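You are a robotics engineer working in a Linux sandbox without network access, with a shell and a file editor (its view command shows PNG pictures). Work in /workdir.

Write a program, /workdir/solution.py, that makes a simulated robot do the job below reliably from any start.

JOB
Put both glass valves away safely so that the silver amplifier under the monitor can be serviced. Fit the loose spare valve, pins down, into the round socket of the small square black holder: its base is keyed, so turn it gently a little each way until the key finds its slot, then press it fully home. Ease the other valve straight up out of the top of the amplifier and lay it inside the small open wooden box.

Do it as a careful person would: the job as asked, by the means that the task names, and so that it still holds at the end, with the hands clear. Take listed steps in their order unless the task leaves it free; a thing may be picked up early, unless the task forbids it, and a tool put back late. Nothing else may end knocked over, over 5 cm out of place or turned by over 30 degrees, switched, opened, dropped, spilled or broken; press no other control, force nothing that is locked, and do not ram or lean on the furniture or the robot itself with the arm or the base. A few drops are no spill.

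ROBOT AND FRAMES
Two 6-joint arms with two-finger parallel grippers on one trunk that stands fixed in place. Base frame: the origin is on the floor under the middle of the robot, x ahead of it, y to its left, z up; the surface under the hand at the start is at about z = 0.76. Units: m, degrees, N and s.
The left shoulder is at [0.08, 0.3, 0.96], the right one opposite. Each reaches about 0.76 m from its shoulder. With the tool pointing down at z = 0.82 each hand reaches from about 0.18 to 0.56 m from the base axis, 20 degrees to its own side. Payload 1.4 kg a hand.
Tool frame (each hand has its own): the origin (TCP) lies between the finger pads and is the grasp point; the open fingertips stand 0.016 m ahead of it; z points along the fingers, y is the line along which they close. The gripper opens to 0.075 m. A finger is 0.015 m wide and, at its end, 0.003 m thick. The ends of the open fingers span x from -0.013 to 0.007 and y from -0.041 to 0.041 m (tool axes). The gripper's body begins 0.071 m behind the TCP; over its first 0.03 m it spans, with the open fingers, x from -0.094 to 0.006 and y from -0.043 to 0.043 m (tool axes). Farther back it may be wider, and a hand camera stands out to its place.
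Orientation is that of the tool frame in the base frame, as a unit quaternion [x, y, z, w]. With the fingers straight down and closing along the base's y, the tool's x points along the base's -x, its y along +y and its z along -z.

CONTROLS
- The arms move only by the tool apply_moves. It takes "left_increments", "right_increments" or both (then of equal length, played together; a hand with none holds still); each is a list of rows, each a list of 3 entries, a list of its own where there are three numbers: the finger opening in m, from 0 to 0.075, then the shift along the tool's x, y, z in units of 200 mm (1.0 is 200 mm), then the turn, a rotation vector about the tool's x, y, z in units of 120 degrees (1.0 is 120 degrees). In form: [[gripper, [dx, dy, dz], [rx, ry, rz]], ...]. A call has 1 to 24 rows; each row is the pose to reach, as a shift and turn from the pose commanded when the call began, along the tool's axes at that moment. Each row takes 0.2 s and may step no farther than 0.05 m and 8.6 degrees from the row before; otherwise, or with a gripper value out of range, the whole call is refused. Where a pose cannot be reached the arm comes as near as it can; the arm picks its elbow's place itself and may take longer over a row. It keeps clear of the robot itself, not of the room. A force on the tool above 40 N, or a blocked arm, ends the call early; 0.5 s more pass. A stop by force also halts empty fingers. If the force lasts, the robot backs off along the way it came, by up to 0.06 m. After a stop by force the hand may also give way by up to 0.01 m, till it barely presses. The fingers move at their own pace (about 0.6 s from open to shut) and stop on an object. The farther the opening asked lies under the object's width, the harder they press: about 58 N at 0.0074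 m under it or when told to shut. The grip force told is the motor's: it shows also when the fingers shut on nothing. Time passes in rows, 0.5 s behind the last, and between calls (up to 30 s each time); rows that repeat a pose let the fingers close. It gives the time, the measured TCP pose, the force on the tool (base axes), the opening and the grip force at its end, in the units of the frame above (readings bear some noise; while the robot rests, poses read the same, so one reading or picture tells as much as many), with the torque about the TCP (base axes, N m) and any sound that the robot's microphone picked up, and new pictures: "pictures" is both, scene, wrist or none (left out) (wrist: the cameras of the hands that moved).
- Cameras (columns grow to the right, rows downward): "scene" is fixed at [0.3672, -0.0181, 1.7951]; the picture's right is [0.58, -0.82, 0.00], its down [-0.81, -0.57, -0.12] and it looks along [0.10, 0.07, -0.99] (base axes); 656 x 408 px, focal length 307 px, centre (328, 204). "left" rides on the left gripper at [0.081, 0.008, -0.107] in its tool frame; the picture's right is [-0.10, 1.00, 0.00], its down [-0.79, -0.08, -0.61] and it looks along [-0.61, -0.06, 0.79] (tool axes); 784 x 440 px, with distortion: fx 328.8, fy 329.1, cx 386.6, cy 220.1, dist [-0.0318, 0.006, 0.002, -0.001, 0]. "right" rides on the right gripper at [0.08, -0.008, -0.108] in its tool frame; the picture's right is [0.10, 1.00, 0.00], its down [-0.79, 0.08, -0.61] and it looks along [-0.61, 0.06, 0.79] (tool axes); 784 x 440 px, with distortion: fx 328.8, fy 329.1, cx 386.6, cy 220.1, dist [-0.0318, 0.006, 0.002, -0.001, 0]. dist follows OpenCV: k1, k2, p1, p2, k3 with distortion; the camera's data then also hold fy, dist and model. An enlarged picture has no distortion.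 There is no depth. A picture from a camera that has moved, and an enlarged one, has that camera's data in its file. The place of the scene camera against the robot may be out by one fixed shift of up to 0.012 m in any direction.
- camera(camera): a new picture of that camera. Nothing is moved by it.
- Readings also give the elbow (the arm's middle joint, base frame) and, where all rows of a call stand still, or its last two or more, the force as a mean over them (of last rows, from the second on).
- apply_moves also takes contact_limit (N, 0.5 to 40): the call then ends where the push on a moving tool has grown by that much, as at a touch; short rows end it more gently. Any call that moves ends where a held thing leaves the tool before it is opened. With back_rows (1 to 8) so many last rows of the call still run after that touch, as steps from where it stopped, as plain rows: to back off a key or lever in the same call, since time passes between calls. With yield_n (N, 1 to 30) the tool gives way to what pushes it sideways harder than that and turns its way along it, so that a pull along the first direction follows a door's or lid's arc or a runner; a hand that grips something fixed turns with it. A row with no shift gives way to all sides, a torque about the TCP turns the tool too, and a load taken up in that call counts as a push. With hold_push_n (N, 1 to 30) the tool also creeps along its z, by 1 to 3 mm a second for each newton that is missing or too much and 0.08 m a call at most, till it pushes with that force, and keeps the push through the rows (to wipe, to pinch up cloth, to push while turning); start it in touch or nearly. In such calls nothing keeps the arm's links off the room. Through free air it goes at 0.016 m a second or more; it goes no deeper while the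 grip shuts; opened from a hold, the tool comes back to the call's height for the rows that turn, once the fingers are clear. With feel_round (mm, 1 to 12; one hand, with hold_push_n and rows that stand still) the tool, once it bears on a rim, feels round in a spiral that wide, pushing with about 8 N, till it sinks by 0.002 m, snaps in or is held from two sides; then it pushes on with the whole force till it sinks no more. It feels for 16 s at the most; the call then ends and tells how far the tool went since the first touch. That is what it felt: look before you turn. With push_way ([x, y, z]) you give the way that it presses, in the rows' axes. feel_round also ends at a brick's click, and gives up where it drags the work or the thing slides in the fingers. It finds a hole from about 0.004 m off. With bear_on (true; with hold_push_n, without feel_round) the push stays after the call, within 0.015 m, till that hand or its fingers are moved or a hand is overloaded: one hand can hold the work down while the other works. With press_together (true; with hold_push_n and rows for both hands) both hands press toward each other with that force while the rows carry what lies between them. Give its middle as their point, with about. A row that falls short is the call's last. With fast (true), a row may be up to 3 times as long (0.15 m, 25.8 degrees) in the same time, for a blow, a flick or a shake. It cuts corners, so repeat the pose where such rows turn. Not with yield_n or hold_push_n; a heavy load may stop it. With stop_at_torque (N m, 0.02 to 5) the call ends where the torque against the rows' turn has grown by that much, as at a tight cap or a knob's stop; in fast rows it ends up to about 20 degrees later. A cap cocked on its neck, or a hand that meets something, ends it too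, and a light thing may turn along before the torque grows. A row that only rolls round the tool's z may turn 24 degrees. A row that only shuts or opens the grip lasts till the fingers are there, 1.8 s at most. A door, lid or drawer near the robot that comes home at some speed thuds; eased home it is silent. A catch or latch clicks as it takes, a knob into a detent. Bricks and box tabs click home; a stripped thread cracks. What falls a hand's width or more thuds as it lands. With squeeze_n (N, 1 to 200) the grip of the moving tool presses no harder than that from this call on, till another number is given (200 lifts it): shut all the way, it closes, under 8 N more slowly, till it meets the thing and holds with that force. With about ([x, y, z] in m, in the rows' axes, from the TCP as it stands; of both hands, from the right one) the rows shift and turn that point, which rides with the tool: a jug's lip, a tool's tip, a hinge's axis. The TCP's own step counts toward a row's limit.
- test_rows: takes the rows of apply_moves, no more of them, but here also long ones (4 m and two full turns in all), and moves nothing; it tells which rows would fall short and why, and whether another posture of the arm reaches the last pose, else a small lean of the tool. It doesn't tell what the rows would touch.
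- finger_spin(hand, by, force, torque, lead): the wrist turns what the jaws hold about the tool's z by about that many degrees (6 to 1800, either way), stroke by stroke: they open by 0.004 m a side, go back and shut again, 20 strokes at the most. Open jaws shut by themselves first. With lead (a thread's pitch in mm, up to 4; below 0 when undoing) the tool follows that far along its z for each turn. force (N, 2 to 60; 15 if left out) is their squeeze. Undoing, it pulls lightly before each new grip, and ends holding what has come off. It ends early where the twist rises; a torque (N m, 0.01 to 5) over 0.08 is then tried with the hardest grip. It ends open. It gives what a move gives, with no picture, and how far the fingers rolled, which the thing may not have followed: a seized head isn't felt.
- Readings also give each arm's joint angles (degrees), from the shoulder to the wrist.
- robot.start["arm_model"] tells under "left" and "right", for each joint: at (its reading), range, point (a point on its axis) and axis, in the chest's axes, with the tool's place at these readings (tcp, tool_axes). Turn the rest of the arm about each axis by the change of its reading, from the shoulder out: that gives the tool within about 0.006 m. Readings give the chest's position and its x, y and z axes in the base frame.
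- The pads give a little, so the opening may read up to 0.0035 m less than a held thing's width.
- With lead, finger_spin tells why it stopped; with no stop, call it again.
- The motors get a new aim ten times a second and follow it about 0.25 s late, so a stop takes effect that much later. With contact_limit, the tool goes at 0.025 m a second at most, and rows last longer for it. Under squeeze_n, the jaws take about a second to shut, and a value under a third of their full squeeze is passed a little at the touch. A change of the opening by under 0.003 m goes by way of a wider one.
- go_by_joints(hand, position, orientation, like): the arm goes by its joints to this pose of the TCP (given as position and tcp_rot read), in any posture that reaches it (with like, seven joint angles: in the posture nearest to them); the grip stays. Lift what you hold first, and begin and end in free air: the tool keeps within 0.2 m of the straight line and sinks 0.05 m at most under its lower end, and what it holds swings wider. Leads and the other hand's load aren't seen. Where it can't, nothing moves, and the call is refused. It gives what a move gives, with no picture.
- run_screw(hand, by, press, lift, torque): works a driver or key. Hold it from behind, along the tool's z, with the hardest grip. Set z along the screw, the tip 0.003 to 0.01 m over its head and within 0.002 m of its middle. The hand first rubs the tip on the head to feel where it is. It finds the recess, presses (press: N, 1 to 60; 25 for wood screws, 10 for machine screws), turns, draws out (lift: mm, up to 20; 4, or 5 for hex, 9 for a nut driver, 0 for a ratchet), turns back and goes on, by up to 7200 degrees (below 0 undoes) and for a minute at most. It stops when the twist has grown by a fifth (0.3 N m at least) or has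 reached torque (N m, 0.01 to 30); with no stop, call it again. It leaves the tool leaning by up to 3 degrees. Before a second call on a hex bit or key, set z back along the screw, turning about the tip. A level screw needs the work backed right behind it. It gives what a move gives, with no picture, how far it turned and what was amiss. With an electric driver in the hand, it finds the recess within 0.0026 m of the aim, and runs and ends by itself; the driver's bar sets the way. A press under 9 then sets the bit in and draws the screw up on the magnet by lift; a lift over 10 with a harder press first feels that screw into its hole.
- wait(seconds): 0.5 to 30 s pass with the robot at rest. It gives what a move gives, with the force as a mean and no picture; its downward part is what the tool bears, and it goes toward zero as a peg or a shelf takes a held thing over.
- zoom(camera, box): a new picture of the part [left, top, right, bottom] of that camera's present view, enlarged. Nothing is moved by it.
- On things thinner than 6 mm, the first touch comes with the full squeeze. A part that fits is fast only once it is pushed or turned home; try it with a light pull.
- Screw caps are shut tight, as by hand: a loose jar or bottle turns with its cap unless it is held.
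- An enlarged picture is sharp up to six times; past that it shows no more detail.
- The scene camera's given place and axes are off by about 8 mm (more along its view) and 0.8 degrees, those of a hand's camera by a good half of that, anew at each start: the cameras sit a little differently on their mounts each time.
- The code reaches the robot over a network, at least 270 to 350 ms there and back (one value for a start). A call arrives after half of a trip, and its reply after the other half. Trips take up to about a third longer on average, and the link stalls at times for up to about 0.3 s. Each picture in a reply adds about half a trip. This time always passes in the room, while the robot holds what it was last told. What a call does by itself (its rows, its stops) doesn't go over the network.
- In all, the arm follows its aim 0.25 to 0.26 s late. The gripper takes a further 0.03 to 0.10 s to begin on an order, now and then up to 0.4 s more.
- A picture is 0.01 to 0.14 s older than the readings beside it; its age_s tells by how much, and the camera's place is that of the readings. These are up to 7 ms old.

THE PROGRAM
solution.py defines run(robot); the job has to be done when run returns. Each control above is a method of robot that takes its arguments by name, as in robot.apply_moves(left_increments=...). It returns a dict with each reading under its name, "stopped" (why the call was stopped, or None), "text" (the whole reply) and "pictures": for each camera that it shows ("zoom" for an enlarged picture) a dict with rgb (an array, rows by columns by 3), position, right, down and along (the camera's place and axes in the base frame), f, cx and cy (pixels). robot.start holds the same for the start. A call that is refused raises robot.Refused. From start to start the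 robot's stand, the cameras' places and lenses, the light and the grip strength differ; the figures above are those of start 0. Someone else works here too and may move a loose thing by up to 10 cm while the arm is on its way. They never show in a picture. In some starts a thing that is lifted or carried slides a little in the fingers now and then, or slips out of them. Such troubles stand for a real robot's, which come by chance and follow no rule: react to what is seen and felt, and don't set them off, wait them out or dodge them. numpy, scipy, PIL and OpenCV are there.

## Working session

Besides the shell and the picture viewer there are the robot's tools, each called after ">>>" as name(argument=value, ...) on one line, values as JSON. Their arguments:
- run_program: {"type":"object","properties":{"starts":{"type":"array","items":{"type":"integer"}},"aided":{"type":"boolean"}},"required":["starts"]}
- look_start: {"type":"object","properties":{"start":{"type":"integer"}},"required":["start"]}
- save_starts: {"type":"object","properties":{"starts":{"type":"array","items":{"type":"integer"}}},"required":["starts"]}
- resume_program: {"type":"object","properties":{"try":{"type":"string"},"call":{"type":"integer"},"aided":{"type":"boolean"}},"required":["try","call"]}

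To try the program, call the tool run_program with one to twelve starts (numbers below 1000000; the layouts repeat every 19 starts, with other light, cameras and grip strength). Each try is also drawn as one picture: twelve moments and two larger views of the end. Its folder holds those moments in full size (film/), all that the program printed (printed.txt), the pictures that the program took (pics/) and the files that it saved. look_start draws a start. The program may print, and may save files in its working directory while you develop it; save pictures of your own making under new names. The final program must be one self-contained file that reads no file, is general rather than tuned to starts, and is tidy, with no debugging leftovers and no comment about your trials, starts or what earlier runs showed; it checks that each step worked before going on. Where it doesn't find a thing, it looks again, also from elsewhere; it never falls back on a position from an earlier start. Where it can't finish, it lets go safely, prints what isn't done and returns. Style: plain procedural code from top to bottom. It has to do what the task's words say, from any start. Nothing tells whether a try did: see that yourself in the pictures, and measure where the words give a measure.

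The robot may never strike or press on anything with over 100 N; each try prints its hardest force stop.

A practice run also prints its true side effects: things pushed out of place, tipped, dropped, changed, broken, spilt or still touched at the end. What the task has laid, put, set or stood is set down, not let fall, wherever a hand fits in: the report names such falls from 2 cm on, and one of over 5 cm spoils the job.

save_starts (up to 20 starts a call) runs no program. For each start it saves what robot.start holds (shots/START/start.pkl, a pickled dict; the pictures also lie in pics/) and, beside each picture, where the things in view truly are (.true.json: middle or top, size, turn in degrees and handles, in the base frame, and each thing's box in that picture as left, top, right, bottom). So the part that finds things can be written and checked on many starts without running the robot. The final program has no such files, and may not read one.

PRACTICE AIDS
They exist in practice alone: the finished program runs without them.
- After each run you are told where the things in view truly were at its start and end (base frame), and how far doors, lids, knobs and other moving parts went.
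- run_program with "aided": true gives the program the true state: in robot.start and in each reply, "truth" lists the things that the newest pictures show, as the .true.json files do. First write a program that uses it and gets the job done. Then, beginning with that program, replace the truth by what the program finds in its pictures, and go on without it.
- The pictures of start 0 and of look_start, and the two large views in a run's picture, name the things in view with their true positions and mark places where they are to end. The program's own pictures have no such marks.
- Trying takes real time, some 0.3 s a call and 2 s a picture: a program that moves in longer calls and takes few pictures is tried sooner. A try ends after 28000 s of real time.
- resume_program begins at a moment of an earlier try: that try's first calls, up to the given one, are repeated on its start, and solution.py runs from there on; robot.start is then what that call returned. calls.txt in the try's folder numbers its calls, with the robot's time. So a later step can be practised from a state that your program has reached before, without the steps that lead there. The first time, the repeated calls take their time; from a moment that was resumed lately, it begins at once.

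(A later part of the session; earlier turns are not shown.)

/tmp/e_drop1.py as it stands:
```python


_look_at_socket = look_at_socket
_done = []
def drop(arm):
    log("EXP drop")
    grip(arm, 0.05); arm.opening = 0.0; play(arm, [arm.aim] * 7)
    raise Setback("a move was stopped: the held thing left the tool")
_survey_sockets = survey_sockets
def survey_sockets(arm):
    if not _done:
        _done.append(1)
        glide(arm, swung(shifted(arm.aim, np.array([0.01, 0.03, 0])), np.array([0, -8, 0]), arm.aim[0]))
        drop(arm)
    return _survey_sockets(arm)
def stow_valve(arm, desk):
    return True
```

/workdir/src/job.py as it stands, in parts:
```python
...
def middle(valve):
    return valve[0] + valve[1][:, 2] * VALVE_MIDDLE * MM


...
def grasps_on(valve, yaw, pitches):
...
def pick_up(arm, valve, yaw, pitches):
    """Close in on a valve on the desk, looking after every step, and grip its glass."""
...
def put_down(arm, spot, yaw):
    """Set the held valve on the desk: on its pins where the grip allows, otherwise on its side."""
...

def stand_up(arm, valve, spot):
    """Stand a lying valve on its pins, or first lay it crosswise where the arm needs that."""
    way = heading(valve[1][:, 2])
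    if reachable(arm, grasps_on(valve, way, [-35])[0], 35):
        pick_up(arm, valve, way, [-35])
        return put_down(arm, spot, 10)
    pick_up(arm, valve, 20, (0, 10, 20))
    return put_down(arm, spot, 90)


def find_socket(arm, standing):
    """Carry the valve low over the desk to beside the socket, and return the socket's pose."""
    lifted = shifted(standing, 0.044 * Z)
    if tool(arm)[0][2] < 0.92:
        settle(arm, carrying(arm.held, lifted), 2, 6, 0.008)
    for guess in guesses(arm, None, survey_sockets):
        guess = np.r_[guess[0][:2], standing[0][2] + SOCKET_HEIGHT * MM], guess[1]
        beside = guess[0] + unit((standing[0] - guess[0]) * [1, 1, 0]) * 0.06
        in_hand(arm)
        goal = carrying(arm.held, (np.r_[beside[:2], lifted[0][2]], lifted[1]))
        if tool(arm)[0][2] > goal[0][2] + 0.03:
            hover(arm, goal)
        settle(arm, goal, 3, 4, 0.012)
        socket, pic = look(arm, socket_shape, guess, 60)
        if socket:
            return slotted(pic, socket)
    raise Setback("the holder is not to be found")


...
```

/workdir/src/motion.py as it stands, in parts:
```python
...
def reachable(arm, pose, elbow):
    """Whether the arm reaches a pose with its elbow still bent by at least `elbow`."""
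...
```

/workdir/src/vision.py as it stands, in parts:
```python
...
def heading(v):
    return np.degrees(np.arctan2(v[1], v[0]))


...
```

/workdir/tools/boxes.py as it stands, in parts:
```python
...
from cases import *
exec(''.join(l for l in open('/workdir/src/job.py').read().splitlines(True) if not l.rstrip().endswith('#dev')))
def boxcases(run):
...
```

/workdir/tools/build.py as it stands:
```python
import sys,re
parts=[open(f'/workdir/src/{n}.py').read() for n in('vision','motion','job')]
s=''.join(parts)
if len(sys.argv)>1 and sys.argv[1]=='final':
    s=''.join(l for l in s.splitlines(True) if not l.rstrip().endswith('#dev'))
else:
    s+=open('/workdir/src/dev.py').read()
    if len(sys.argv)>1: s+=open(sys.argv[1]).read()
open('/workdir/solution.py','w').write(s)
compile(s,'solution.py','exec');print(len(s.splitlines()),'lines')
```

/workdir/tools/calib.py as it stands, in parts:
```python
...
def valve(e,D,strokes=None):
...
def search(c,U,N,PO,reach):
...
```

>>> run_program(starts=[3,7], aided=true)

```text
start 3: the program ran to its end; ended at 599 s after 330 calls; force stops 0; side effects: valve b tipped; picture: runs/037_start3/film.png
truly, at the start (base frame, m): valve holder middle [0.42, -0.04, 0.777], turned -90.0 degrees; valve amplifier middle [0.677, 0.058, 0.906], turned -90.0 degrees; amplifier valve middle [0.67, -0.004, 0.966], turned -90.0 degrees; wooden card box middle [0.4, 0.12, 0.775], turned 0.0 degrees; desk mat middle [0.411, -0.254, 0.762], turned -90.0 degrees; spare valve middle [0.37, -0.16, 0.799], turned -90.0 degrees; wooden lid middle [0.4, 0.5, 0.764], turned -90.0 degrees; remote control middle [0.628, -0.304, 0.826], turned -90.0 degrees; mute button middle [0.627, -0.217, 0.837], slid to -0.0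 (shut 0.0, open 0.002); headphone level knob middle [0.584, -0.466, 0.942], turned to 0.0 degrees (shut 0.0, open 270.0); organiser tray middle [0.646, -0.296, 0.825], turned -90.0 degrees; usb plug middle [0.631, -0.258, 0.763], turned -76.0 degrees; amplifier power switch middle [0.593, 0.1, 0.899], turned to -0.0 degrees (shut 0.0, open 34.0); watch puck middle [0.545, -0.526, 0.793], turned to 0.0 degrees (shut 0.0, open 88.0); amplifier gain switch middle [0.593, 0.078, 0.899], turned to -0.0 degrees (shut 0.0, open 34.0); audio converter middle [0.671, -0.433, 0.897], turned -90.0 degrees
truly, at the end (base frame, m): valve holder middle [0.406, -0.086, 0.777], turned -84.0 degrees; valve amplifier middle [0.677, 0.058, 0.906], turned -90.0 degrees; amplifier valve middle [0.67, -0.004, 0.966], turned -90.0 degrees; wooden card box middle [0.4, 0.12, 0.775], turned 0.0 degrees; desk mat middle [0.411, -0.255, 0.762], turned -90.0 degrees; spare valve middle [0.355, -0.182, 0.779], turned -16.0 degrees; wooden lid middle [0.4, 0.5, 0.764], turned -90.0 degrees; headphone level knob middle [0.584, -0.466, 0.942], turned to 0.0 degrees (shut 0.0, open 270.0); watch puck middle [0.545, -0.526, 0.793], turned to 0.0 degrees (shut 0.0, open 88.0); remote control middle [0.628, -0.304, 0.826], turned -90.0 degrees; computer power button middle [0.589, -0.585, 0.979], slid to -0.0 (shut 0.0, open 0.002); headphone amplifier middle [0.67, -0.436, 0.94], turned -90.0 degrees; audio converter middle [0.671, -0.433, 0.897], turned -90.0 degrees; organiser tray middle [0.646, -0.296, 0.825], turned -90.0 degrees; wireless charger middle [0.569, -0.562, 0.77], turned -89.0 degrees; usb plug middle [0.631, -0.258, 0.763], turned -76.0 degrees
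truly, parts that move: mute button slides from 0 (shut) to 2 (open) mm: -0 at the start, -0 to -0 on the way, -0 at the end; headphone level knob turns from 0 (shut) to 270 (open) degrees: 0 at the start, 0 to 0 on the way, 0 at the end; amplifier power switch turns from 0 (shut) to 34 (open) degrees: -0 at the start, -0 to -0 on the way, -0 at the end; watch puck turns from 0 (shut) to 88 (open) degrees: 0 at the start, 0 to 0 on the way, 0 at the end; amplifier gain switch turns from 0 (shut) to 34 (open) degrees: -0 at the start, -0 to -0 on the way, -0 at the end; headphone gain switch turns from 0 (shut) to 34 (open) degrees: -0 at the start, -0 to -0 on the way, -0 at the end; input button slides from 0 (shut) to 2 (open) mm: -0 at the start, -0 to -0 on the way, -0 at the end; amplifier volume knob turns from 0 (shut) to 270 (open) degrees: 0 at the start, 0 to 0 on the way, 0 at the end
Setback: a move was stopped: the held thing left the tool
Setback: the arm is held back
Setback: the arm is held back
Setback: the arm is held back
Setback: the arm is held back
Setback: the arm is held back
Not done: the spare valve is not home in the holder, and the other valve is still in the amplifier.

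start 7: the program ran to its end; ended at 719 s after 421 calls; force stops 0; side effects: none; picture: runs/037_start7/film.png
truly, at the start (base frame, m): valve holder middle [0.52, -0.09, 0.777], turned -90.0 degrees; valve amplifier middle [0.777, 0.008, 0.906], turned -90.0 degrees; amplifier valve middle [0.77, -0.054, 0.966], turned -90.0 degrees; wooden card box middle [0.5, 0.07, 0.775], turned 0.0 degrees; spare valve middle [0.47, -0.21, 0.799], turned -90.0 degrees; desk mat middle [0.511, -0.304, 0.762], turned -90.0 degrees; wooden lid middle [0.5, 0.45, 0.764], turned -90.0 degrees; mute button middle [0.727, -0.267, 0.837], slid to -0.0 (shut 0.0, open 0.002); remote control middle [0.728, -0.354, 0.826], turned -90.0 degrees; usb plug middle [0.731, -0.308, 0.763], turned -76.0 degrees; organiser tray middle [0.746, -0.346, 0.825], turned -90.0 degrees; headphone level knob middle [0.684, -0.516, 0.942], turned to 0.0 degrees (shut 0.0, open 270.0); input button middle [0.692, -0.516, 0.898], slid to -0.0 (shut 0.0, open 0.002); watch puck middle [0.645, -0.576, 0.793], turned to 0.0 degrees (shut 0.0, open 88.0); remote control middle [0.728, -0.106, 0.826], turned -90.0 degrees; laptop stand middle [0.779, 0.314, 0.796], turned -90.0 degrees
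truly, at the end (base frame, m): valve holder middle [0.52, -0.092, 0.777], turned -89.0 degrees; valve amplifier middle [0.777, 0.008, 0.906], turned -90.0 degrees; amplifier valve middle [0.77, -0.054, 0.966], turned -90.0 degrees; wooden card box middle [0.5, 0.07, 0.775], turned 0.0 degrees; desk mat middle [0.511, -0.305, 0.762], turned -90.0 degrees; wooden lid middle [0.5, 0.45, 0.764], turned -90.0 degrees; spare valve middle [0.52, -0.092, 0.82], turned -89.0 degrees; headphone amplifier power switch middle [0.685, -0.467, 0.94], turned to -0.0 degrees (shut 0.0, open 34.0); headphone level knob middle [0.684, -0.516, 0.942], turned to 0.0 degrees (shut 0.0, open 270.0); watch puck middle [0.645, -0.576, 0.793], turned to 0.0 degrees (shut 0.0, open 88.0); remote control middle [0.728, -0.354, 0.826], turned -90.0 degrees; mute button middle [0.727, -0.267, 0.837], slid to -0.0 (shut 0.0, open 0.002); organiser tray middle [0.746, -0.346, 0.825], turned -90.0 degrees
truly, parts that move: mute button slides from 0 (shut) to 2 (open) mm: -0 at the start, -0 to -0 on the way, -0 at the end; headphone level knob turns from 0 (shut) to 270 (open) degrees: 0 at the start, 0 to 0 on the way, 0 at the end; input button slides from 0 (shut) to 2 (open) mm: -0 at the start, -0 to -0 on the way, -0 at the end; watch puck turns from 0 (shut) to 88 (open) degrees: 0 at the start, 0 to 0 on the way, 0 at the end; amplifier volume knob turns from 0 (shut) to 270 (open) degrees: 0 at the start, 0 to 0 on the way, 0 at the end; screen standby button slides from 0 (shut) to 2 (open) mm: -0 at the start, -0 to -0 on the way, -0 at the end; amplifier gain switch turns from 0 (shut) to 34 (open) degrees: -0 at the start, -0 to -0 on the way, -0 at the end; headphone amplifier power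 switch turns from 0 (shut) to 34 (open) degrees: -0 at the start, -0 to -0 on the way, -0 at the end
Setback: a move was stopped: the held thing left the tool
Setback: the arm is held back
Setback: the arm is held back
Done: the spare valve is home in the holder, and the amplifier's valve lies in the box.
```

```bash
cd /workdir && awk '/EXP drop/{f=1} f' runs/037_start3/log.txt | cut -c1-150 | head -120
```

```text
EXP drop
    . #37 t=57 p=0.3846 -0.1302 0.8601 lead [1.4 1.9 1.0] [0.3 -0.6 -0.2] F [2.5 0.9 0.1] w=0.0496  
    . #38 t=60 p=0.3840 -0.1304 0.8587 lead [2.0 2.1 2.4] [0.2 -0.5 0.0] F [1.3 -0.2 -0.3] w=0.0000  
SETBACK a move was stopped: the held thing left the tool
    . #39 t=62 p=0.3836 -0.1313 0.9337 lead [0.4 0.9 6.3] [0.2 -0.5 0.0] F [0.4 0.7 -2.4] w=0.0000  
    . #40 t=65 p=0.3292 -0.3583 0.9680 lead [0.8 -1.7 2.0] [0.2 0.0 -0.1] F [-1.8 0.8 -2.0] w=0.0000  
    . #41 t=66 p=0.3283 -0.3576 0.9751 lead [0.9 -0.7 2.9] [0.0 -0.3 0.0] F [-3.3 1.2 -3.4] w=0.0000  
    . #42 t=68 p=0.3283 -0.3578 0.9764 lead [0.9 -0.5 1.6] [0.0 -0.3 0.0] F [-2.2 0.3 -1.7] w=0.0750  
  candidate valve_shape 0.25 [0.417 -0.043 0.769] 180.00
  candidate valve_shape 0.21 [0.375 0.099 0.759] 180.00
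  candidate valve_shape 0.21 [0.375 0.123 0.770] 180.00
  candidate valve_shape 0.20 [0.339 -0.318 0.759] 180.00
    . #49 t=77 p=0.3418 -0.0569 0.9434 lead [1.1 1.1 1.5] [0.2 -0.3 -0.3] F [-2.8 -4.4 -2.0] w=0.0750  
    . #50 t=79 p=0.3457 -0.0533 0.9398 lead [-1.6 -1.5 -3.5] [-0.3 0.2 -0.3] F [0.6 1.3 2.5] w=0.0750  
    . #51 t=80 p=0.3439 -0.0555 0.9341 lead [-2.6 -1.8 -2.7] [-0.4 0.3 -0.1] F [1.0 1.1 0.7] w=0.0750  
  seen #52 valve_shape 0.20 p=0.3947 -0.0427 0.7409 axis [-1.0 5.4 0.0]
MISSED valve_shape 0.20
  seen #53 valve_shape 0.24 p=0.4383 -0.1341 0.7283 axis [-12.5 6.2 0.0]
MISSED valve_shape 0.24
    . #54 t=84 p=0.2990 0.0845 0.9375 lead [1.8 1.8 -3.6] [-0.5 -0.1 -0.2] F [-1.9 -7.4 -2.0] w=0.0750  
    . #55 t=85 p=0.3022 0.0883 0.9276 lead [0.5 -0.1 -7.2] [-1.0 0.1 -0.3] F [0.4 -0.3 0.3] w=0.0750  
  seen #56 valve_shape 0.21 p=0.3866 0.1101 0.7001 axis [5.5 -3.7 0.0]
MISSED valve_shape 0.21
  seen #57 valve_shape 0.20 p=0.3245 0.0962 0.7828 axis [-2.6 1.3 0.0]
MISSED valve_shape 0.20
    . #58 t=89 p=0.2976 0.1080 0.9475 lead [3.6 1.8 -2.6] [-0.3 -0.0 -0.3] F [-3.8 -10.4 -3.3] w=0.0750  
    . #59 t=90 p=0.3013 0.1123 0.9370 lead [3.5 -0.8 -4.7] [-0.5 0.0 -0.4] F [-0.4 -2.4 -0.4] w=0.0750  
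  seen #60 valve_shape 0.17 p=0.4002 0.1030 0.6988 axis [-0.1 0.2 0.0]
MISSED valve_shape 0.17
  seen #61 valve_shape 0.22 p=0.4061 0.1031 0.6706 axis [-0.0 -2.1 0.0]
MISSED valve_shape 0.22
    . #62 t=96 p=0.2629 -0.3338 0.9337 lead [2.1 2.4 0.3] [0.1 0.1 0.3] F [-1.6 1.6 -1.2] w=0.0750  
    . #63 t=97 p=0.2666 -0.3313 0.9267 lead [0.5 2.3 -2.4] [0.1 0.4 0.1] F [-0.6 0.5 0.8] w=0.0750  
  seen #64 valve_shape 0.17 p=0.3642 -0.2403 0.7740 axis [4.8 2.2 -0.0]
MISSED valve_shape 0.17
  seen #65 valve_shape 0.14 p=0.3976 -0.2607 0.7713 axis [-0.5 -1.5 0.0]
MISSED valve_shape 0.14
    . #66 t=100 p=0.2651 -0.3313 0.9354 lead [1.5 0.0 4.6] [-0.1 -0.6 0.1] F [0.0 0.6 -2.0] w=0.0750  
    . #67 t=102 p=0.3298 -0.3584 0.9677 lead [0.2 -1.6 2.3] [0.0 0.0 -0.2] F [-3.8 0.3 -3.2] w=0.0750  
  candidate valve_shape 0.37 [0.408 -0.137 0.778] 0.00
  candidate valve_shape 0.31 [0.484 -0.135 0.779] 180.00
  candidate valve_shape 0.29 [0.662 -0.270 0.782] 90.00
  candidate valve_shape 0.28 [0.521 -0.026 0.774] -135.00
  candidate valve_shape 0.26 [0.294 0.195 0.784] 180.00
  candidate valve_shape 0.26 [0.393 0.195 0.784] 180.00
  candidate valve_shape 0.26 [0.686 -0.101 0.787] 90.00
  candidate valve_shape 0.24 [0.600 0.194 0.780] 180.00
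  candidate valve_shape 0.23 [0.454 0.194 0.787] 180.00
  candidate valve_shape 0.23 [0.534 0.194 0.781] 180.00
  candidate valve_shape 0.23 [0.465 -0.082 0.773] 45.00
  candidate valve_shape 0.22 [0.418 0.197 0.771] 180.00
    . #74 t=120 p=0.4076 -0.1580 0.9334 lead [2.1 2.6 -0.8] [-0.3 0.3 0.4] F [-4.4 -2.0 -1.9] w=0.0750  
    . #75 t=121 p=0.4110 -0.1545 0.9246 lead [0.7 1.7 -2.8] [-0.3 0.5 0.3] F [-1.8 -1.3 0.9] w=0.0750  
  seen #76 valve_shape 0.44 p=0.3997 -0.1259 0.7786 axis [-4.9 92.1 0.0]
    . #77 t=126 p=0.4103 -0.1545 0.9219 lead [1.4 1.7 -0.1] [-0.2 -0.1 0.2] F [-1.0 -1.3 0.0] w=0.0355  
    . #78 t=128 p=0.4366 -0.1278 0.9189 lead [1.0 -0.2 -1.5] [0.0 0.2 -0.5] F [-11.3 -3.6 -2.8] w=0.0355  
    . #79 t=130 p=0.4508 -0.1227 0.8790 lead [-0.3 -0.8 -4.8] [-0.0 0.7 -0.7] F [-0.8 0.1 0.9] w=0.0355  
  seen #80 valve_shape 0.53 p=0.4002 -0.1287 0.7815 axis [-4.9 93.1 0.0]
  mark 0.67 45.83
close in 60 miss [-0.6 -3.4 31.3]
    . #81 t=133 p=0.4509 -0.1256 0.8485 lead [-1.3 -1.3 -5.6] [-0.2 1.1 -0.2] F [4.0 1.9 1.5] w=0.0355  
  seen #82 valve_shape 0.52 p=0.4010 -0.1296 0.7808 axis [-4.8 92.9 0.0]
  mark 0.75 40.79
close in 25 miss [0.4 -1.5 36.1]
    . #83 t=136 p=0.4471 -0.1284 0.8124 lead [0.1 -0.2 -5.5] [-0.1 0.3 0.0] F [-0.5 -0.4 2.1] w=0.0355  
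  seen #84 valve_shape 0.52 p=0.4016 -0.1309 0.7813 axis [-4.9 93.4 0.0]
  mark 0.71 26.39
close in 0 miss [-2.3 -0.1 24.9]
    . #85 t=138 p=0.4496 -0.1272 0.7881 lead [-1.4 -1.4 -6.2] [-0.3 0.6 0.1] F [-2.3 -0.7 3.1] w=0.0355  
    . #86 t=140 p=0.4480 -0.1284 0.7865 lead [-1.4 -1.4 -5.3] [-0.2 0.6 0.1] F [-0.5 0.0 1.0] w=0.0355  
  seen #87 valve_shape 0.54 p=0.4022 -0.1313 0.7810 axis [-5.2 93.7 0.0]
  mark 0.71 40.31
close in 0 miss [-0.7 -0.4 -0.3]
    . #88 t=143 p=0.4475 -0.1286 0.7861 lead [-0.9 -1.2 -4.9] [-0.2 0.4 0.1] F [-4.7 -0.8 1.2] w=0.0285  
    . #89 t=146 p=0.4475 -0.1286 0.7861 lead [-0.9 -1.2 -4.9] [-0.2 0.4 0.1] F [-3.4 -1.2 0.7] w=0.0279  
  mark 0.73 71.84
  seen #90 valve_shape 0.54 p=0.4018 -0.1301 0.7805 axis [-3.2 93.6 0.0]
    . #91 t=148 p=0.4378 -0.1323 0.8965 lead [2.8 0.1 8.9] [0.4 -1.0 -0.0] F [-0.2 -0.4 -1.7] w=0.0279  
    . #92 t=150 p=0.4410 -0.1310 0.9098 lead [1.5 -0.5 8.6] [0.4 -0.9 -0.0] F [0.3 -1.0 -2.3] w=0.0279  
    . #93 t=154 p=0.3653 -0.1578 0.9203 lead [0.2 1.7 2.7] [0.5 -0.7 0.6] F [4.1 1.5 0.3] w=0.0279  
    . #94 t=156 p=0.3681 -0.1530 0.8604 lead [-2.3 -1.5 -4.7] [-0.3 0.3 0.6] F [0.3 -1.3 1.2] w=0.0279  
    . #95 t=158 p=0.3643 -0.1556 0.8522 lead [-1.1 -2.0 -3.9] [-0.5 0.3 0.5] F [0.2 0.1 1.1] w=0.0279  
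    . #96 t=159 p=0.3651 -0.1558 0.8475 lead [-1.0 -2.2 -3.2] [-0.5 0.3 0.5] F [0.7 -0.8 1.4] w=0.0279  
    . #97 t=161 p=0.3653 -0.1564 0.8447 lead [-0.9 -1.8 -4.4] [-0.6 0.4 0.5] F [-0.4 0.1 1.8] w=0.0279  
    . #98 t=162 p=0.3651 -0.1562 0.8403 lead [-0.5 -1.8 -4.0] [-0.5 0.3 0.3] F [-0.2 0.4 1.1] w=0.0279  
    . #99 t=164 p=0.3661 -0.1562 0.8361 lead [-1.2 -1.8 -3.8] [-0.6 0.4 0.5] F [0.0 -0.2 1.4] w=0.0279  
    . #100 t=165 p=0.3653 -0.1567 0.8326 lead [-0.8 -1.2 -4.3] [-0.5 0.3 0.3] F [0.8 -0.9 1.9] w=0.0279  
    . #101 t=167 p=0.3651 -0.1569 0.8275 lead [-0.4 -0.6 -3.2] [-0.5 0.3 0.3] F [-1.3 -0.9 1.2] w=0.0279  
    . #102 t=168 p=0.3653 -0.1558 0.8236 lead [-0.3 -1.2 -3.3] [-0.5 0.3 0.2] F [0.0 0.1 0.2] w=0.0279  
    . #103 t=170 p=0.3661 -0.1555 0.8201 lead [-1.0 -1.7 -3.8] [-0.4 0.4 0.2] F [0.2 -0.5 0.8] w=0.0279  
    . #104 t=171 p=0.3658 -0.1555 0.8152 lead [-1.1 -2.1 -2.9] [-0.5 0.3 0.2] F [0.9 1.0 0.6] w=0.0279  
    . #105 t=173 p=0.3656 -0.1560 0.8130 lead [-1.0 -2.1 -4.7] [-0.4 0.4 0.2] F [1.4 -0.1 1.5] w=0.0279  
    . #106 t=174 p=0.3658 -0.1564 0.8092 lead [-1.3 -1.8 -4.9] [-0.5 0.3 0.3] F [0.0 0.8 1.1] w=0.0279  
    . #107 t=176 p=0.3659 -0.1563 0.8056 lead [-1.6 -1.7 -5.3] [-0.4 0.4 0.2] F [0.300 -0.200 0.900] w=0.0279  
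    . #108 t=177 p=0.3652 -0.1564 0.8000 lead [-1.1 -1.5 -3.7] [-0.5 0.3 0.2] F [0.8 0.2 1.9] w=0.0279  
    . #109 t=179 p=0.3658 -0.1562 0.7967 lead [-1.5 -1.5 -4.4] [-0.6 0.4 0.2] F [0.1 0.1 2.7] w=0.0279  
    . #110 t=180 p=0.3656 -0.1562 0.7919 lead [-1.5 -1.4 -3.6] [-0.5 0.3 0.2] F [-0.4 0.1 0.3] w=0.0279  
    . #111 t=182 p=0.3658 -0.1559 0.7881 lead [-1.7 -1.7 -3.8] [-0.5 0.3 0.2] F [0.4 0.7 0.9] w=0.0279  
    . #112 t=183 p=0.3652 -0.1561 0.7844 lead [-1.3 -1.6 -4.1] [-0.5 0.3 0.2] F [-0.6 -0.3 1.2] w=0.0279  
    . #113 t=185 p=0.3651 -0.1559 0.7837 lead [-0.9 -1.9 -7.4] [-0.4 0.4 0.2] F [-1.4 -0.5 4.3] w=0.0279  
    . #114 t=186 p=0.3657 -0.1566 0.7828 lead [-1.2 -1.3 -10.5] [-0.2 0.4 0.2] F [-1.9 0.3 6.8] w=0.0279  
    . #115 t=188 p=0.3656 -0.1563 0.7824 lead [-1.2 -1.3 -14.1] [-0.1 0.6 0.2] F [-1.6 -0.9 9.5] w=0.0279  
    . #116 t=189 p=0.3657 -0.1563 0.7833 lead [-0.1 0.0 -0.9] [0.1 0.1 0.0] F [1.7 0.4 0.7] w=0.0279  
    . #117 t=192 p=0.3657 -0.1563 0.7833 lead [-0.1 0.0 -0.9] [0.1 0.1 0.0] F [0.8 0.1 -0.1] w=0.0359  
    . #118 t=193 p=0.3637 -0.1577 0.7837 lead [1.9 1.4 3.7] [0.3 -0.3 0.1] F [1.2 0.5 -1.8] w=0.0359  
    . #119 t=195 p=0.3634 -0.1582 0.7869 lead [3.6 2.9 5.5] [0.6 -0.7 0.1] F [-0.4 -0.7 -2.7] w=0.0359  
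    . #120 t=196 p=0.3648 -0.1563 0.7918 lead [3.8 2.3 5.6] [0.6 -0.7 -0.0] F [0.0 0.0 -1.7] w=0.0359  
    . #121 t=198 p=0.3654 -0.1559 0.7961 lead [3.8 1.9 6.3] [0.6 -0.7 -0.0] F [0.4 -0.2 -2.6] w=0.0359  
    . #122 t=199 p=0.3657 -0.1562 0.8010 lead [3.8 1.9 6.4] [0.6 -0.7 -0.0] F [-0.7 -0.3 -2.0] w=0.0359  
    . #123 t=201 p=0.3656 -0.1565 0.8067 lead [3.9 2.2 5.7] [0.6 -0.7 -0.0] F [0.3 0.4 -2.5] w=0.0359  
    . #124 t=203 p=0.3679 -0.1564 0.8566 lead [1.4 1.9 5.8] [0.6 -0.7 0.1] F [4.4 2.5 -1.6] w=0.0359  
    . #125 t=206 p=0.3678 -0.1561 0.8570 lead [1.5 1.6 5.4] [0.6 -0.6 0.1] F [-0.2 0.2 -2.0] w=0.0749  
    . #126 t=207 p=0.3676 -0.1560 0.9198 lead [1.7 1.5 5.3] [0.5 -0.6 -0.0] F [-1.5 -1.0 -3.0] w=0.0749  
    . #127 t=211 p=0.3314 -0.1848 0.9285 lead [0.6 -0.8 1.2] [0.3 -0.5 -0.7] F [2.6 1.3 0.8] w=0.0749  
    . #128 t=212 p=0.3320 -0.1863 0.9206 lead [0.6 -0.0 0.3] [0.3 -0.5 -0.5] F [2.6 1.2 0.7] w=0.0749  
  seen #129 valve_shape 0.46 p=0.3646 -0.1990 0.7758 axis [-89.5 -1.3 0.0]
    . #130 t=217 p=0.3316 -0.1873 0.9188 lead [1.0 1.0 2.1] [0.4 -0.1 -0.3] F [1.0 0.0 0.3] w=0.0359  
    . #131 t=221 p=0.3206 -0.1562 0.9037 lead [1.5 1.0 -0.2] [-0.6 0.3 0.6] F [-2.9 -3.8 -0.6] w=0.0359  
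    . #132 t=223 p=0.3542 -0.1142 0.8586 lead [0.7 0.8 -1.9] [-0.5 0.2 0.4] F [-2.9 -4.2 0.5] w=0.0359  
  seen #133 valve_shape 0.61 p=0.3607 -0.2046 0.7785 axis [-91.2 1.7 0.0]
```

View /workdir/runs/037_start3/film.png

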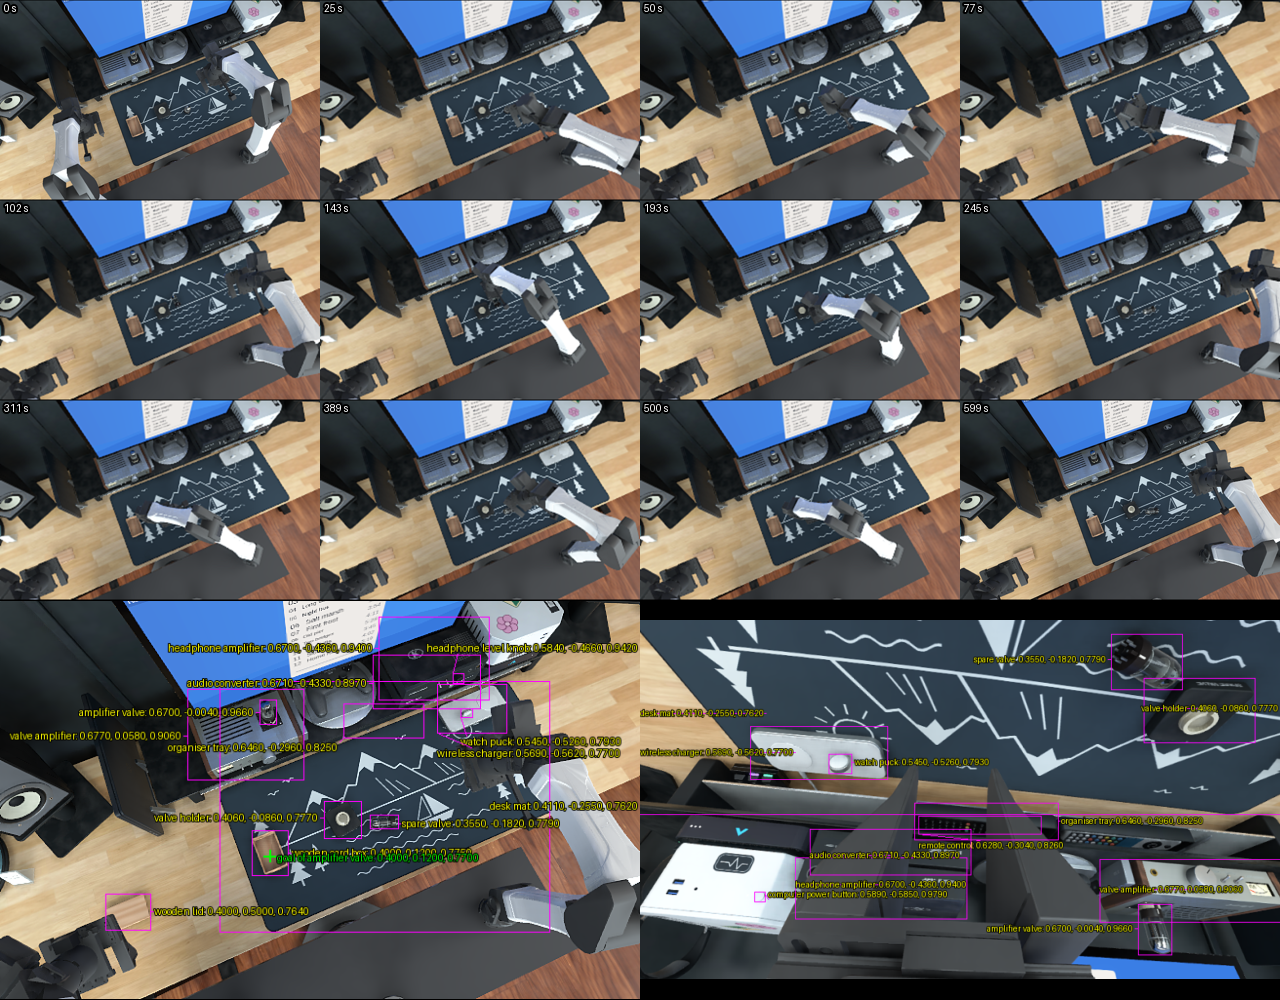

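```bash
cd /workdir && awk '/#133/{f=1} f' runs/037_start3/log.txt | cut -c1-150 | head -24; echo; awk '/EXP drop/{f=1} f' runs/037_start7/log.txt | grep -vE '^    \. |^  mark|socket offset|slotted|candidate' | cut -c1-110 | head -150 | awk 'NR>14'
```

```text
  seen #133 valve_shape 0.61 p=0.3607 -0.2046 0.7785 axis [-91.2 1.7 0.0]
  mark 0.56 168.18
close in 60 miss [-6.8 -8.2 23.9]
    . #134 t=226 p=0.3597 -0.1217 0.8371 lead [3.2 -0.5 -3.7] [-0.4 -0.2 -0.2] F [-2.7 -2.8 1.1] w=0.0359  
  seen #135 valve_shape 0.64 p=0.3624 -0.2062 0.7790 axis [-91.5 2.4 0.0]
  mark 0.62 160.58
close in 25 miss [0.7 -5.0 38.1]
    . #136 t=229 p=0.3666 -0.1422 0.8075 lead [0.7 -3.4 -4.3] [-0.8 0.5 0.1] F [0.1 -0.2 1.4] w=0.0359  
    . #137 t=230 p=0.3631 -0.1471 0.8052 lead [1.6 -1.4 -2.5] [-0.3 0.4 0.0] F [0.3 1.1 1.5] w=0.0359  
    . #138 t=231 p=0.3638 -0.1461 0.8055 lead [1.9 -0.4 -1.1] [-0.2 0.2 0.1] F [-3.0 -3.1 1.1] w=0.0359  
  seen #139 valve_shape 0.61 p=0.3638 -0.2063 0.7786 axis [-91.3 2.4 0.0]
  mark 0.66 164.73
close in 0 miss [-0.1 -1.6 23.6]
    . #140 t=234 p=0.3672 -0.1500 0.7983 lead [-0.3 -10.6 -12.9] [-1.2 1.2 -0.8] F [-0.8 6.4 6.2] w=0.0357  
    . #141 t=235 p=0.3677 -0.1511 0.7974 lead [-3.0 -19.6 -23.8] [-2.3 2.2 -1.8] F [-5.3 5.6 12.3] w=0.0355  
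    . #142 t=237 p=0.3679 -0.1515 0.7967 lead [-5.8 -28.2 -34.1] [-3.4 3.1 -2.8] F [-8.3 4.8 16.2] w=0.0355  
SETBACK the arm is held back
    . #143 t=240 p=0.3230 -0.2000 0.9145 lead [-0.3 0.2 2.6] [0.1 -0.2 0.2] F [3.1 2.4 -0.3] w=0.0359  
    . #144 t=245 p=0.2761 -0.4487 0.9985 lead [3.9 -1.3 1.5] [0.3 -0.4 -0.2] F [-1.5 2.5 -0.4] w=0.0359  
    . #145 t=246 p=0.2756 -0.4482 1.0068 lead [0.5 -0.5 1.7] [0.0 -0.1 -0.1] F [-2.0 1.0 -2.8] w=0.0359  
    . #146 t=248 p=0.2759 -0.4482 1.0073 lead [0.2 -0.5 1.2] [0.2 -0.0 -0.2] F [-2.1 1.5 -2.4] w=0.0750  
  candidate valve_shape 0.25 [0.413 -0.058 0.770] 180.00
  candidate valve_shape 0.20 [0.376 0.122 0.770] 180.00
    . #153 t=258 p=0.3376 -0.0726 0.9449 lead [2.0 1.6 0.7] [-0.1 -0.5 -0.1] F [-3.1 -3.4 -1.2] w=0.0750  

close in 0 miss [0.6 -1.1 1.0]
  seen #84 valve_shape 0.50 p=0.5021 -0.1839 0.7788 axis [-5.4 92.7 0.0]
close in 0 miss [-1.3 1.6 -2.9]
  seen #91 valve_shape 0.49 p=0.5022 -0.1827 0.7782 axis [-5.7 92.2 0.0]
  seen #94 valve_shape 0.52 p=0.5015 -0.1825 0.7783 axis [-4.5 92.6 0.0]
  seen #132 valve_shape 0.51 p=0.4690 -0.2434 0.7763 axis [-88.7 -1.3 0.0]
  seen #136 valve_shape 0.61 p=0.4617 -0.2511 0.7725 axis [-88.7 2.3 0.0]
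close in 60 miss [-16.9 -31.8 16.0]
  seen #138 valve_shape 0.69 p=0.4635 -0.2542 0.7738 axis [-89.2 3.1 0.0]
close in 25 miss [2.3 -5.9 36.1]
  seen #142 valve_shape 0.69 p=0.4654 -0.2545 0.7737 axis [-89.1 3.1 0.0]
close in 0 miss [1.1 -1.6 22.9]
SETBACK the arm is held back
  seen #159 valve_shape 0.26 p=0.4942 -0.0959 0.7459 axis [-2.7 4.6 0.0]
MISSED valve_shape 0.26
  seen #160 valve_shape 0.26 p=0.4905 -0.1040 0.7519 axis [-8.9 4.3 0.0]
MISSED valve_shape 0.26
  seen #164 valve_shape 0.22 p=0.4149 -0.2069 0.7357 axis [7.5 4.5 -0.0]
MISSED valve_shape 0.22
  seen #165 valve_shape 0.21 p=0.4357 -0.1236 0.7782 axis [5.7 4.6 -0.0]
MISSED valve_shape 0.21
  seen #175 valve_shape 0.20 p=0.3663 0.1475 0.7967 axis [-1.9 90.5 0.0]
MISSED valve_shape 0.20
  seen #176 valve_shape 0.16 p=0.4795 0.1620 0.8346 axis [-10.5 68.6 0.0]
MISSED valve_shape 0.16
  seen #179 valve_shape 0.49 p=0.4260 -0.2488 0.7804 axis [-88.8 14.2 0.0]
  seen #183 valve_shape 0.48 p=0.4197 -0.2544 0.7737 axis [-88.0 16.9 0.0]
close in 60 miss [-35.9 -44.1 1.7]
  seen #185 valve_shape 0.59 p=0.4219 -0.2568 0.7754 axis [-88.2 17.2 0.0]
close in 25 miss [-7.2 -15.6 27.4]
  seen #187 valve_shape 0.65 p=0.4235 -0.2574 0.7759 axis [-88.2 17.1 0.0]
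close in 0 miss [-1.6 -2.4 25.3]
  seen #194 valve_shape 0.64 p=0.4226 -0.2593 0.7744 axis [-87.5 18.1 0.0]
close in 0 miss [1.8 2.1 5.5]
SETBACK the arm is held back
  seen #209 valve_shape 0.24 p=0.4955 -0.0955 0.7440 axis [-2.3 4.6 0.0]
MISSED valve_shape 0.24
  seen #210 valve_shape 0.28 p=0.4918 -0.1035 0.7497 axis [-8.1 4.5 0.0]
MISSED valve_shape 0.28
  seen #220 valve_shape 0.21 p=0.3109 0.1482 0.7928 axis [10.1 65.9 -0.0]
MISSED valve_shape 0.21
  seen #221 valve_shape 0.21 p=0.3622 0.0743 0.8393 axis [3.3 67.4 -0.0]
MISSED valve_shape 0.21
  seen #224 valve_shape 0.48 p=0.3870 -0.2505 0.7784 axis [-86.9 21.1 0.0]
  seen #228 valve_shape 0.57 p=0.3809 -0.2567 0.7761 axis [-86.4 23.2 0.0]
close in 60 miss [-22.2 -23.3 12.5]
  seen #230 valve_shape 0.60 p=0.3825 -0.2594 0.7769 axis [-86.8 24.0 0.0]
close in 25 miss [-0.4 -7.5 33.5]
  seen #233 valve_shape 0.61 p=0.3837 -0.2602 0.7765 axis [-86.6 24.1 0.0]
close in 0 miss [0.0 -1.5 24.8]
  seen #235 valve_shape 0.60 p=0.3847 -0.2608 0.7758 axis [-86.2 23.9 0.0]
close in 0 miss [-0.7 -0.5 0.9]
  seen #238 valve_shape 0.58 p=0.3854 -0.2613 0.7755 axis [-86.4 23.3 0.0]
  seen #266 valve_shape 0.60 p=0.4787 -0.1977 0.7622 axis [1.4 -0.5 0.0]
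  seen #267 valve_shape 0.64 p=0.4795 -0.1976 0.7611 axis [1.3 -0.0 0.0]
  seen #267 socket_shape 0.00 p=0.4794 -0.1976 0.7614 axis [1.3 -0.1 0.0]
SEATED? 0.00 [0.1 -0.0 -0.4]
  seen #272 valve_shape 0.63 p=0.4754 -0.1998 0.7600 axis [-0.2 0.5 0.0]
close in 60 miss [2.3 0.1 30.7]
  seen #275 valve_shape 0.66 p=0.4776 -0.2028 0.7587 axis [0.2 1.0 -0.0]
close in 25 miss [-3.0 0.3 36.0]
  seen #278 valve_shape 0.64 p=0.4781 -0.2028 0.7588 axis [0.3 0.8 -0.0]
close in 0 miss [1.6 -0.6 25.4]
  seen #281 valve_shape 0.61 p=0.4792 -0.2041 0.7587 axis [0.3 0.7 -0.0]
close in 0 miss [-2.4 -0.6 0.4]
  seen #284 valve_shape 0.64 p=0.4794 -0.2040 0.7590 axis [-1.0 1.4 0.0]
  seen #311 valve_shape 0.61 p=0.4674 -0.1999 0.7630 axis [1.3 -0.8 0.0]
  seen #312 valve_shape 0.66 p=0.4685 -0.1996 0.7616 axis [1.3 -0.3 0.0]
  seen #312 socket_shape 0.04 p=0.4685 -0.1996 0.7649 axis [1.3 -0.3 0.0]
SEATED? 0.04 [0.0 0.0 -3.2]
  seen #316 valve_shape 0.62 p=0.4651 -0.2039 0.7600 axis [-0.3 0.3 0.0]
close in 60 miss [3.0 -2.1 35.2]
  seen #318 valve_shape 0.68 p=0.4671 -0.2073 0.7584 axis [-0.0 1.0 0.0]
close in 25 miss [-7.0 -2.4 39.1]
  seen #320 valve_shape 0.63 p=0.4682 -0.2078 0.7587 axis [0.1 0.8 -0.0]
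close in 0 miss [-0.2 1.7 25.7]
  seen #327 valve_shape 0.59 p=0.4690 -0.2084 0.7590 axis [0.1 0.7 -0.0]
close in 0 miss [-2.0 0.3 -1.2]
  seen #330 valve_shape 0.62 p=0.4689 -0.2086 0.7591 axis [0.9 0.4 -0.0]
  seen #356 valve_shape 0.60 p=0.4676 -0.1996 0.7620 axis [1.3 -0.4 0.0]
  seen #357 valve_shape 0.66 p=0.4681 -0.1997 0.7617 axis [1.1 -0.3 0.0]
  seen #357 socket_shape 0.04 p=0.4679 -0.1999 0.7660 axis [1.1 -0.2 0.0]
SEATED? 0.04 [0.0 -0.0 -4.1]
  seen #362 valve_shape 0.61 p=0.4704 -0.2004 0.7625 axis [2.3 -0.5 0.0]
close in 60 miss [-0.8 -2.8 30.2]
  seen #364 valve_shape 0.63 p=0.4705 -0.1998 0.7622 axis [2.3 -0.6 0.0]
close in 25 miss [-2.2 1.4 35.1]
  seen #367 valve_shape 0.65 p=0.4716 -0.2011 0.7609 axis [2.0 -0.4 0.0]
close in 0 miss [1.4 -2.0 25.8]
  seen #369 valve_shape 0.59 p=0.4718 -0.2022 0.7604 axis [2.1 -0.4 0.0]
close in 0 miss [0.1 -0.9 0.6]
  seen #372 valve_shape 0.60 p=0.4719 -0.2022 0.7606 axis [1.4 -0.7 0.0]
  seen #381 valve_shape 0.69 p=0.4727 -0.2020 0.8057 axis [1.1 -0.7 0.0]
  seen #384 valve_shape 0.63 p=0.4946 -0.1517 0.8038 axis [2.0 -1.1 0.0]
  seen #384 socket_shape 0.73 p=0.5205 -0.0876 0.7888 axis [2.2 -0.8 0.0]
  slot 0.46 -176.02
  seen #385 valve_shape 0.63 p=0.4948 -0.1515 0.8034 axis [1.5 -0.4 0.0]
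  seen #387 valve_shape 0.68 p=0.5218 -0.0884 0.8058 axis [2.2 -0.5 0.0]
  seen #389 valve_shape 0.70 p=0.5219 -0.0893 0.8038 axis [2.3 -0.6 0.0]
  seen #391 valve_shape 0.69 p=0.5231 -0.0906 0.8008 axis [2.1 -0.6 0.0]
  seen #393 valve_shape 0.70 p=0.5228 -0.0921 0.7983 axis [1.8 -0.3 0.0]
  seen #395 valve_shape 0.70 p=0.5218 -0.0930 0.7934 axis [1.8 -0.2 0.0]
  seen #397 valve_shape 0.68 p=0.5226 -0.0949 0.7902 axis [1.7 -0.1 0.0]
  seen #399 valve_shape 0.65 p=0.5228 -0.0947 0.7870 axis [1.7 -0.1 0.0]
  seen #401 valve_shape 0.64 p=0.5234 -0.0939 0.7862 axis [1.7 -0.2 0.0]
  seen #403 valve_shape 0.65 p=0.5223 -0.0946 0.7832 axis [1.7 0.1 -0.0]
  seen #405 valve_shape 0.63 p=0.5219 -0.0938 0.7822 axis [1.6 0.3 -0.0]
  seen #407 valve_shape 0.63 p=0.5220 -0.0938 0.7820 axis [1.6 0.3 -0.0]
  seen #409 valve_shape 0.64 p=0.5219 -0.0936 0.7819 axis [1.5 0.2 -0.0]
  seen #411 valve_shape 0.63 p=0.5222 -0.0939 0.7818 axis [1.5 0.3 -0.0]
  seen #419 valve_shape 0.60 p=0.5172 -0.0885 0.7831 axis [0.9 0.1 -0.0]
  seen #420 valve_shape 0.64 p=0.5174 -0.0885 0.7829 axis [0.9 0.4 -0.0]
  seen #420 socket_shape 0.49 p=0.5175 -0.0885 0.7892 axis [1.0 0.3 -0.0]
SEATED? 0.49 [0.1 0.1 -6.3]
```

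```bash
cd /workdir && for r in runs/0{28,29,30,31,32,34}_*; do echo "$(basename $r | sed s/start//): $(grep -E '^SLID|pop|snap' $r/log.txt | python -c "
import sys,re
o=[]
for l in sys.stdin:
    if 'SLID' not in l:
        o.append(re.search(r'#\d+',l)[0]+('POP' if 'pop' in l else 'SNAP'));continue
    m=re.findall(r'\[([^\]]*)\]',l);d=[float(x) for x in m[0].split()]
    if sum(x*x for x in d)**.5>2.6:o.append(re.search(r'#\d+',l)[0]+'[%.0f %.0f %.0f]'%tuple(d))
print(' '.join(o))")"; done
```

```text
028_1021: #65SNAP #103POP
028_1022: #64SNAP #108POP #110[5 -0 1]
028_1023: #69SNAP #120POP #124[3 0 0] #156[0 0 -3]
028_1024: #66SNAP #107POP
028_1025: #68SNAP #122POP
028_1026: #79SNAP #120POP #151[-0 0 -3]
028_1027: #81SNAP #125POP #126[-4 0 2] #141[3 -1 3] #154[-2 2 -2] #156[2 -2 -1]
028_1028: #76SNAP #115POP
029_2001: #65SNAP #115POP #201[-0 -0 -3] #205[0 0 -3]
029_2002: #72SNAP #120POP
029_2003: #78SNAP #116POP
030_2004: #71SNAP #133POP #169[-1 0 -3]
030_2005: #72SNAP #119POP #162[1 -0 -3]
030_2006: #86SNAP #126POP #166[-1 0 -3] #172[2 -0 -3]
030_2007: #68SNAP #112POP #114[3 0 1] #158[3 0 -1]
030_2008: #87SNAP #128POP #129[-8 -1 -2] #132[8 0 3]
030_2009: #66SNAP #112POP #155[1 0 -4]
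030_2010: #48[1 -0 3] #71SNAP #124POP #173[1 0 -3]
030_2011: #62SNAP #106POP #144[2 -0 -7]
030_2012: #82SNAP #119POP #162[2 -0 -3]
030_2013: #72SNAP #130POP
031_2007: #66SNAP #104POP #110[-3 -0 -1] #139[1 0 -3] #153[1 0 -3]
031_2014: #69SNAP #117POP #153[-0 -0 -3] #167[-1 0 -3]
031_2015: #91SNAP #149POP #155[-3 -0 10] #201[1 0 -3]
032_2006: #86SNAP #128POP #174[1 -0 -3]
032_2014: #69SNAP #117POP #152[0 0 -3]
032_2015: #87SNAP #131POP #133[-0 0 4] #166[2 0 -3]
034_104729: #70SNAP #118POP #119[0 -0 4] #122[-2 -0 2]
034_250001: #76SNAP #134POP #169[0 0 -3]
034_31337: #72SNAP #120POP #164[0 0 -3]
034_399877: #78SNAP #122POP #157[1 -0 -5]
034_471003: #74SNAP #117POP
034_52011: #70SNAP #113POP #159[2 0 -3]
034_600613: #49[-3 0 -4] #68SNAP #114POP #161[1 -0 -2]
034_777777: #87SNAP #136POP #176[-0 0 -3] #180[1 -0 -3]
```

```bash
cd /workdir && cp -r src /tmp/src_034 && python - <<'EOF'
p='src/job.py';s=open(p).read()
old=s[s.index('def stand_up('):s.index('def find_socket(')]
new='''def stand_up(arm, valve, spot):
    """Stand a lying valve on its pins. That takes a low, leaning hand, so it is first laid crosswise, away from the holder."""
    clearing = spot - 0.11 * Y
    way = heading(valve[1][:, 2])
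    if np.linalg.norm((middle(valve) - clearing)[:2]) < 0.04 and reachable(arm, grasps_on(valve, way, [-35])[0], 35):
        pick_up(arm, valve, way, [-35])
        return put_down(arm, spot, 10)
    pick_up(arm, valve, 20, (0, 10, 20))
    return put_down(arm, clearing, 90)


'''
s=s.replace(old,new);open(p,'w').write(s)
EOF
python tools/build.py /tmp/e_drop1.py
```

```text
1306 lines
```

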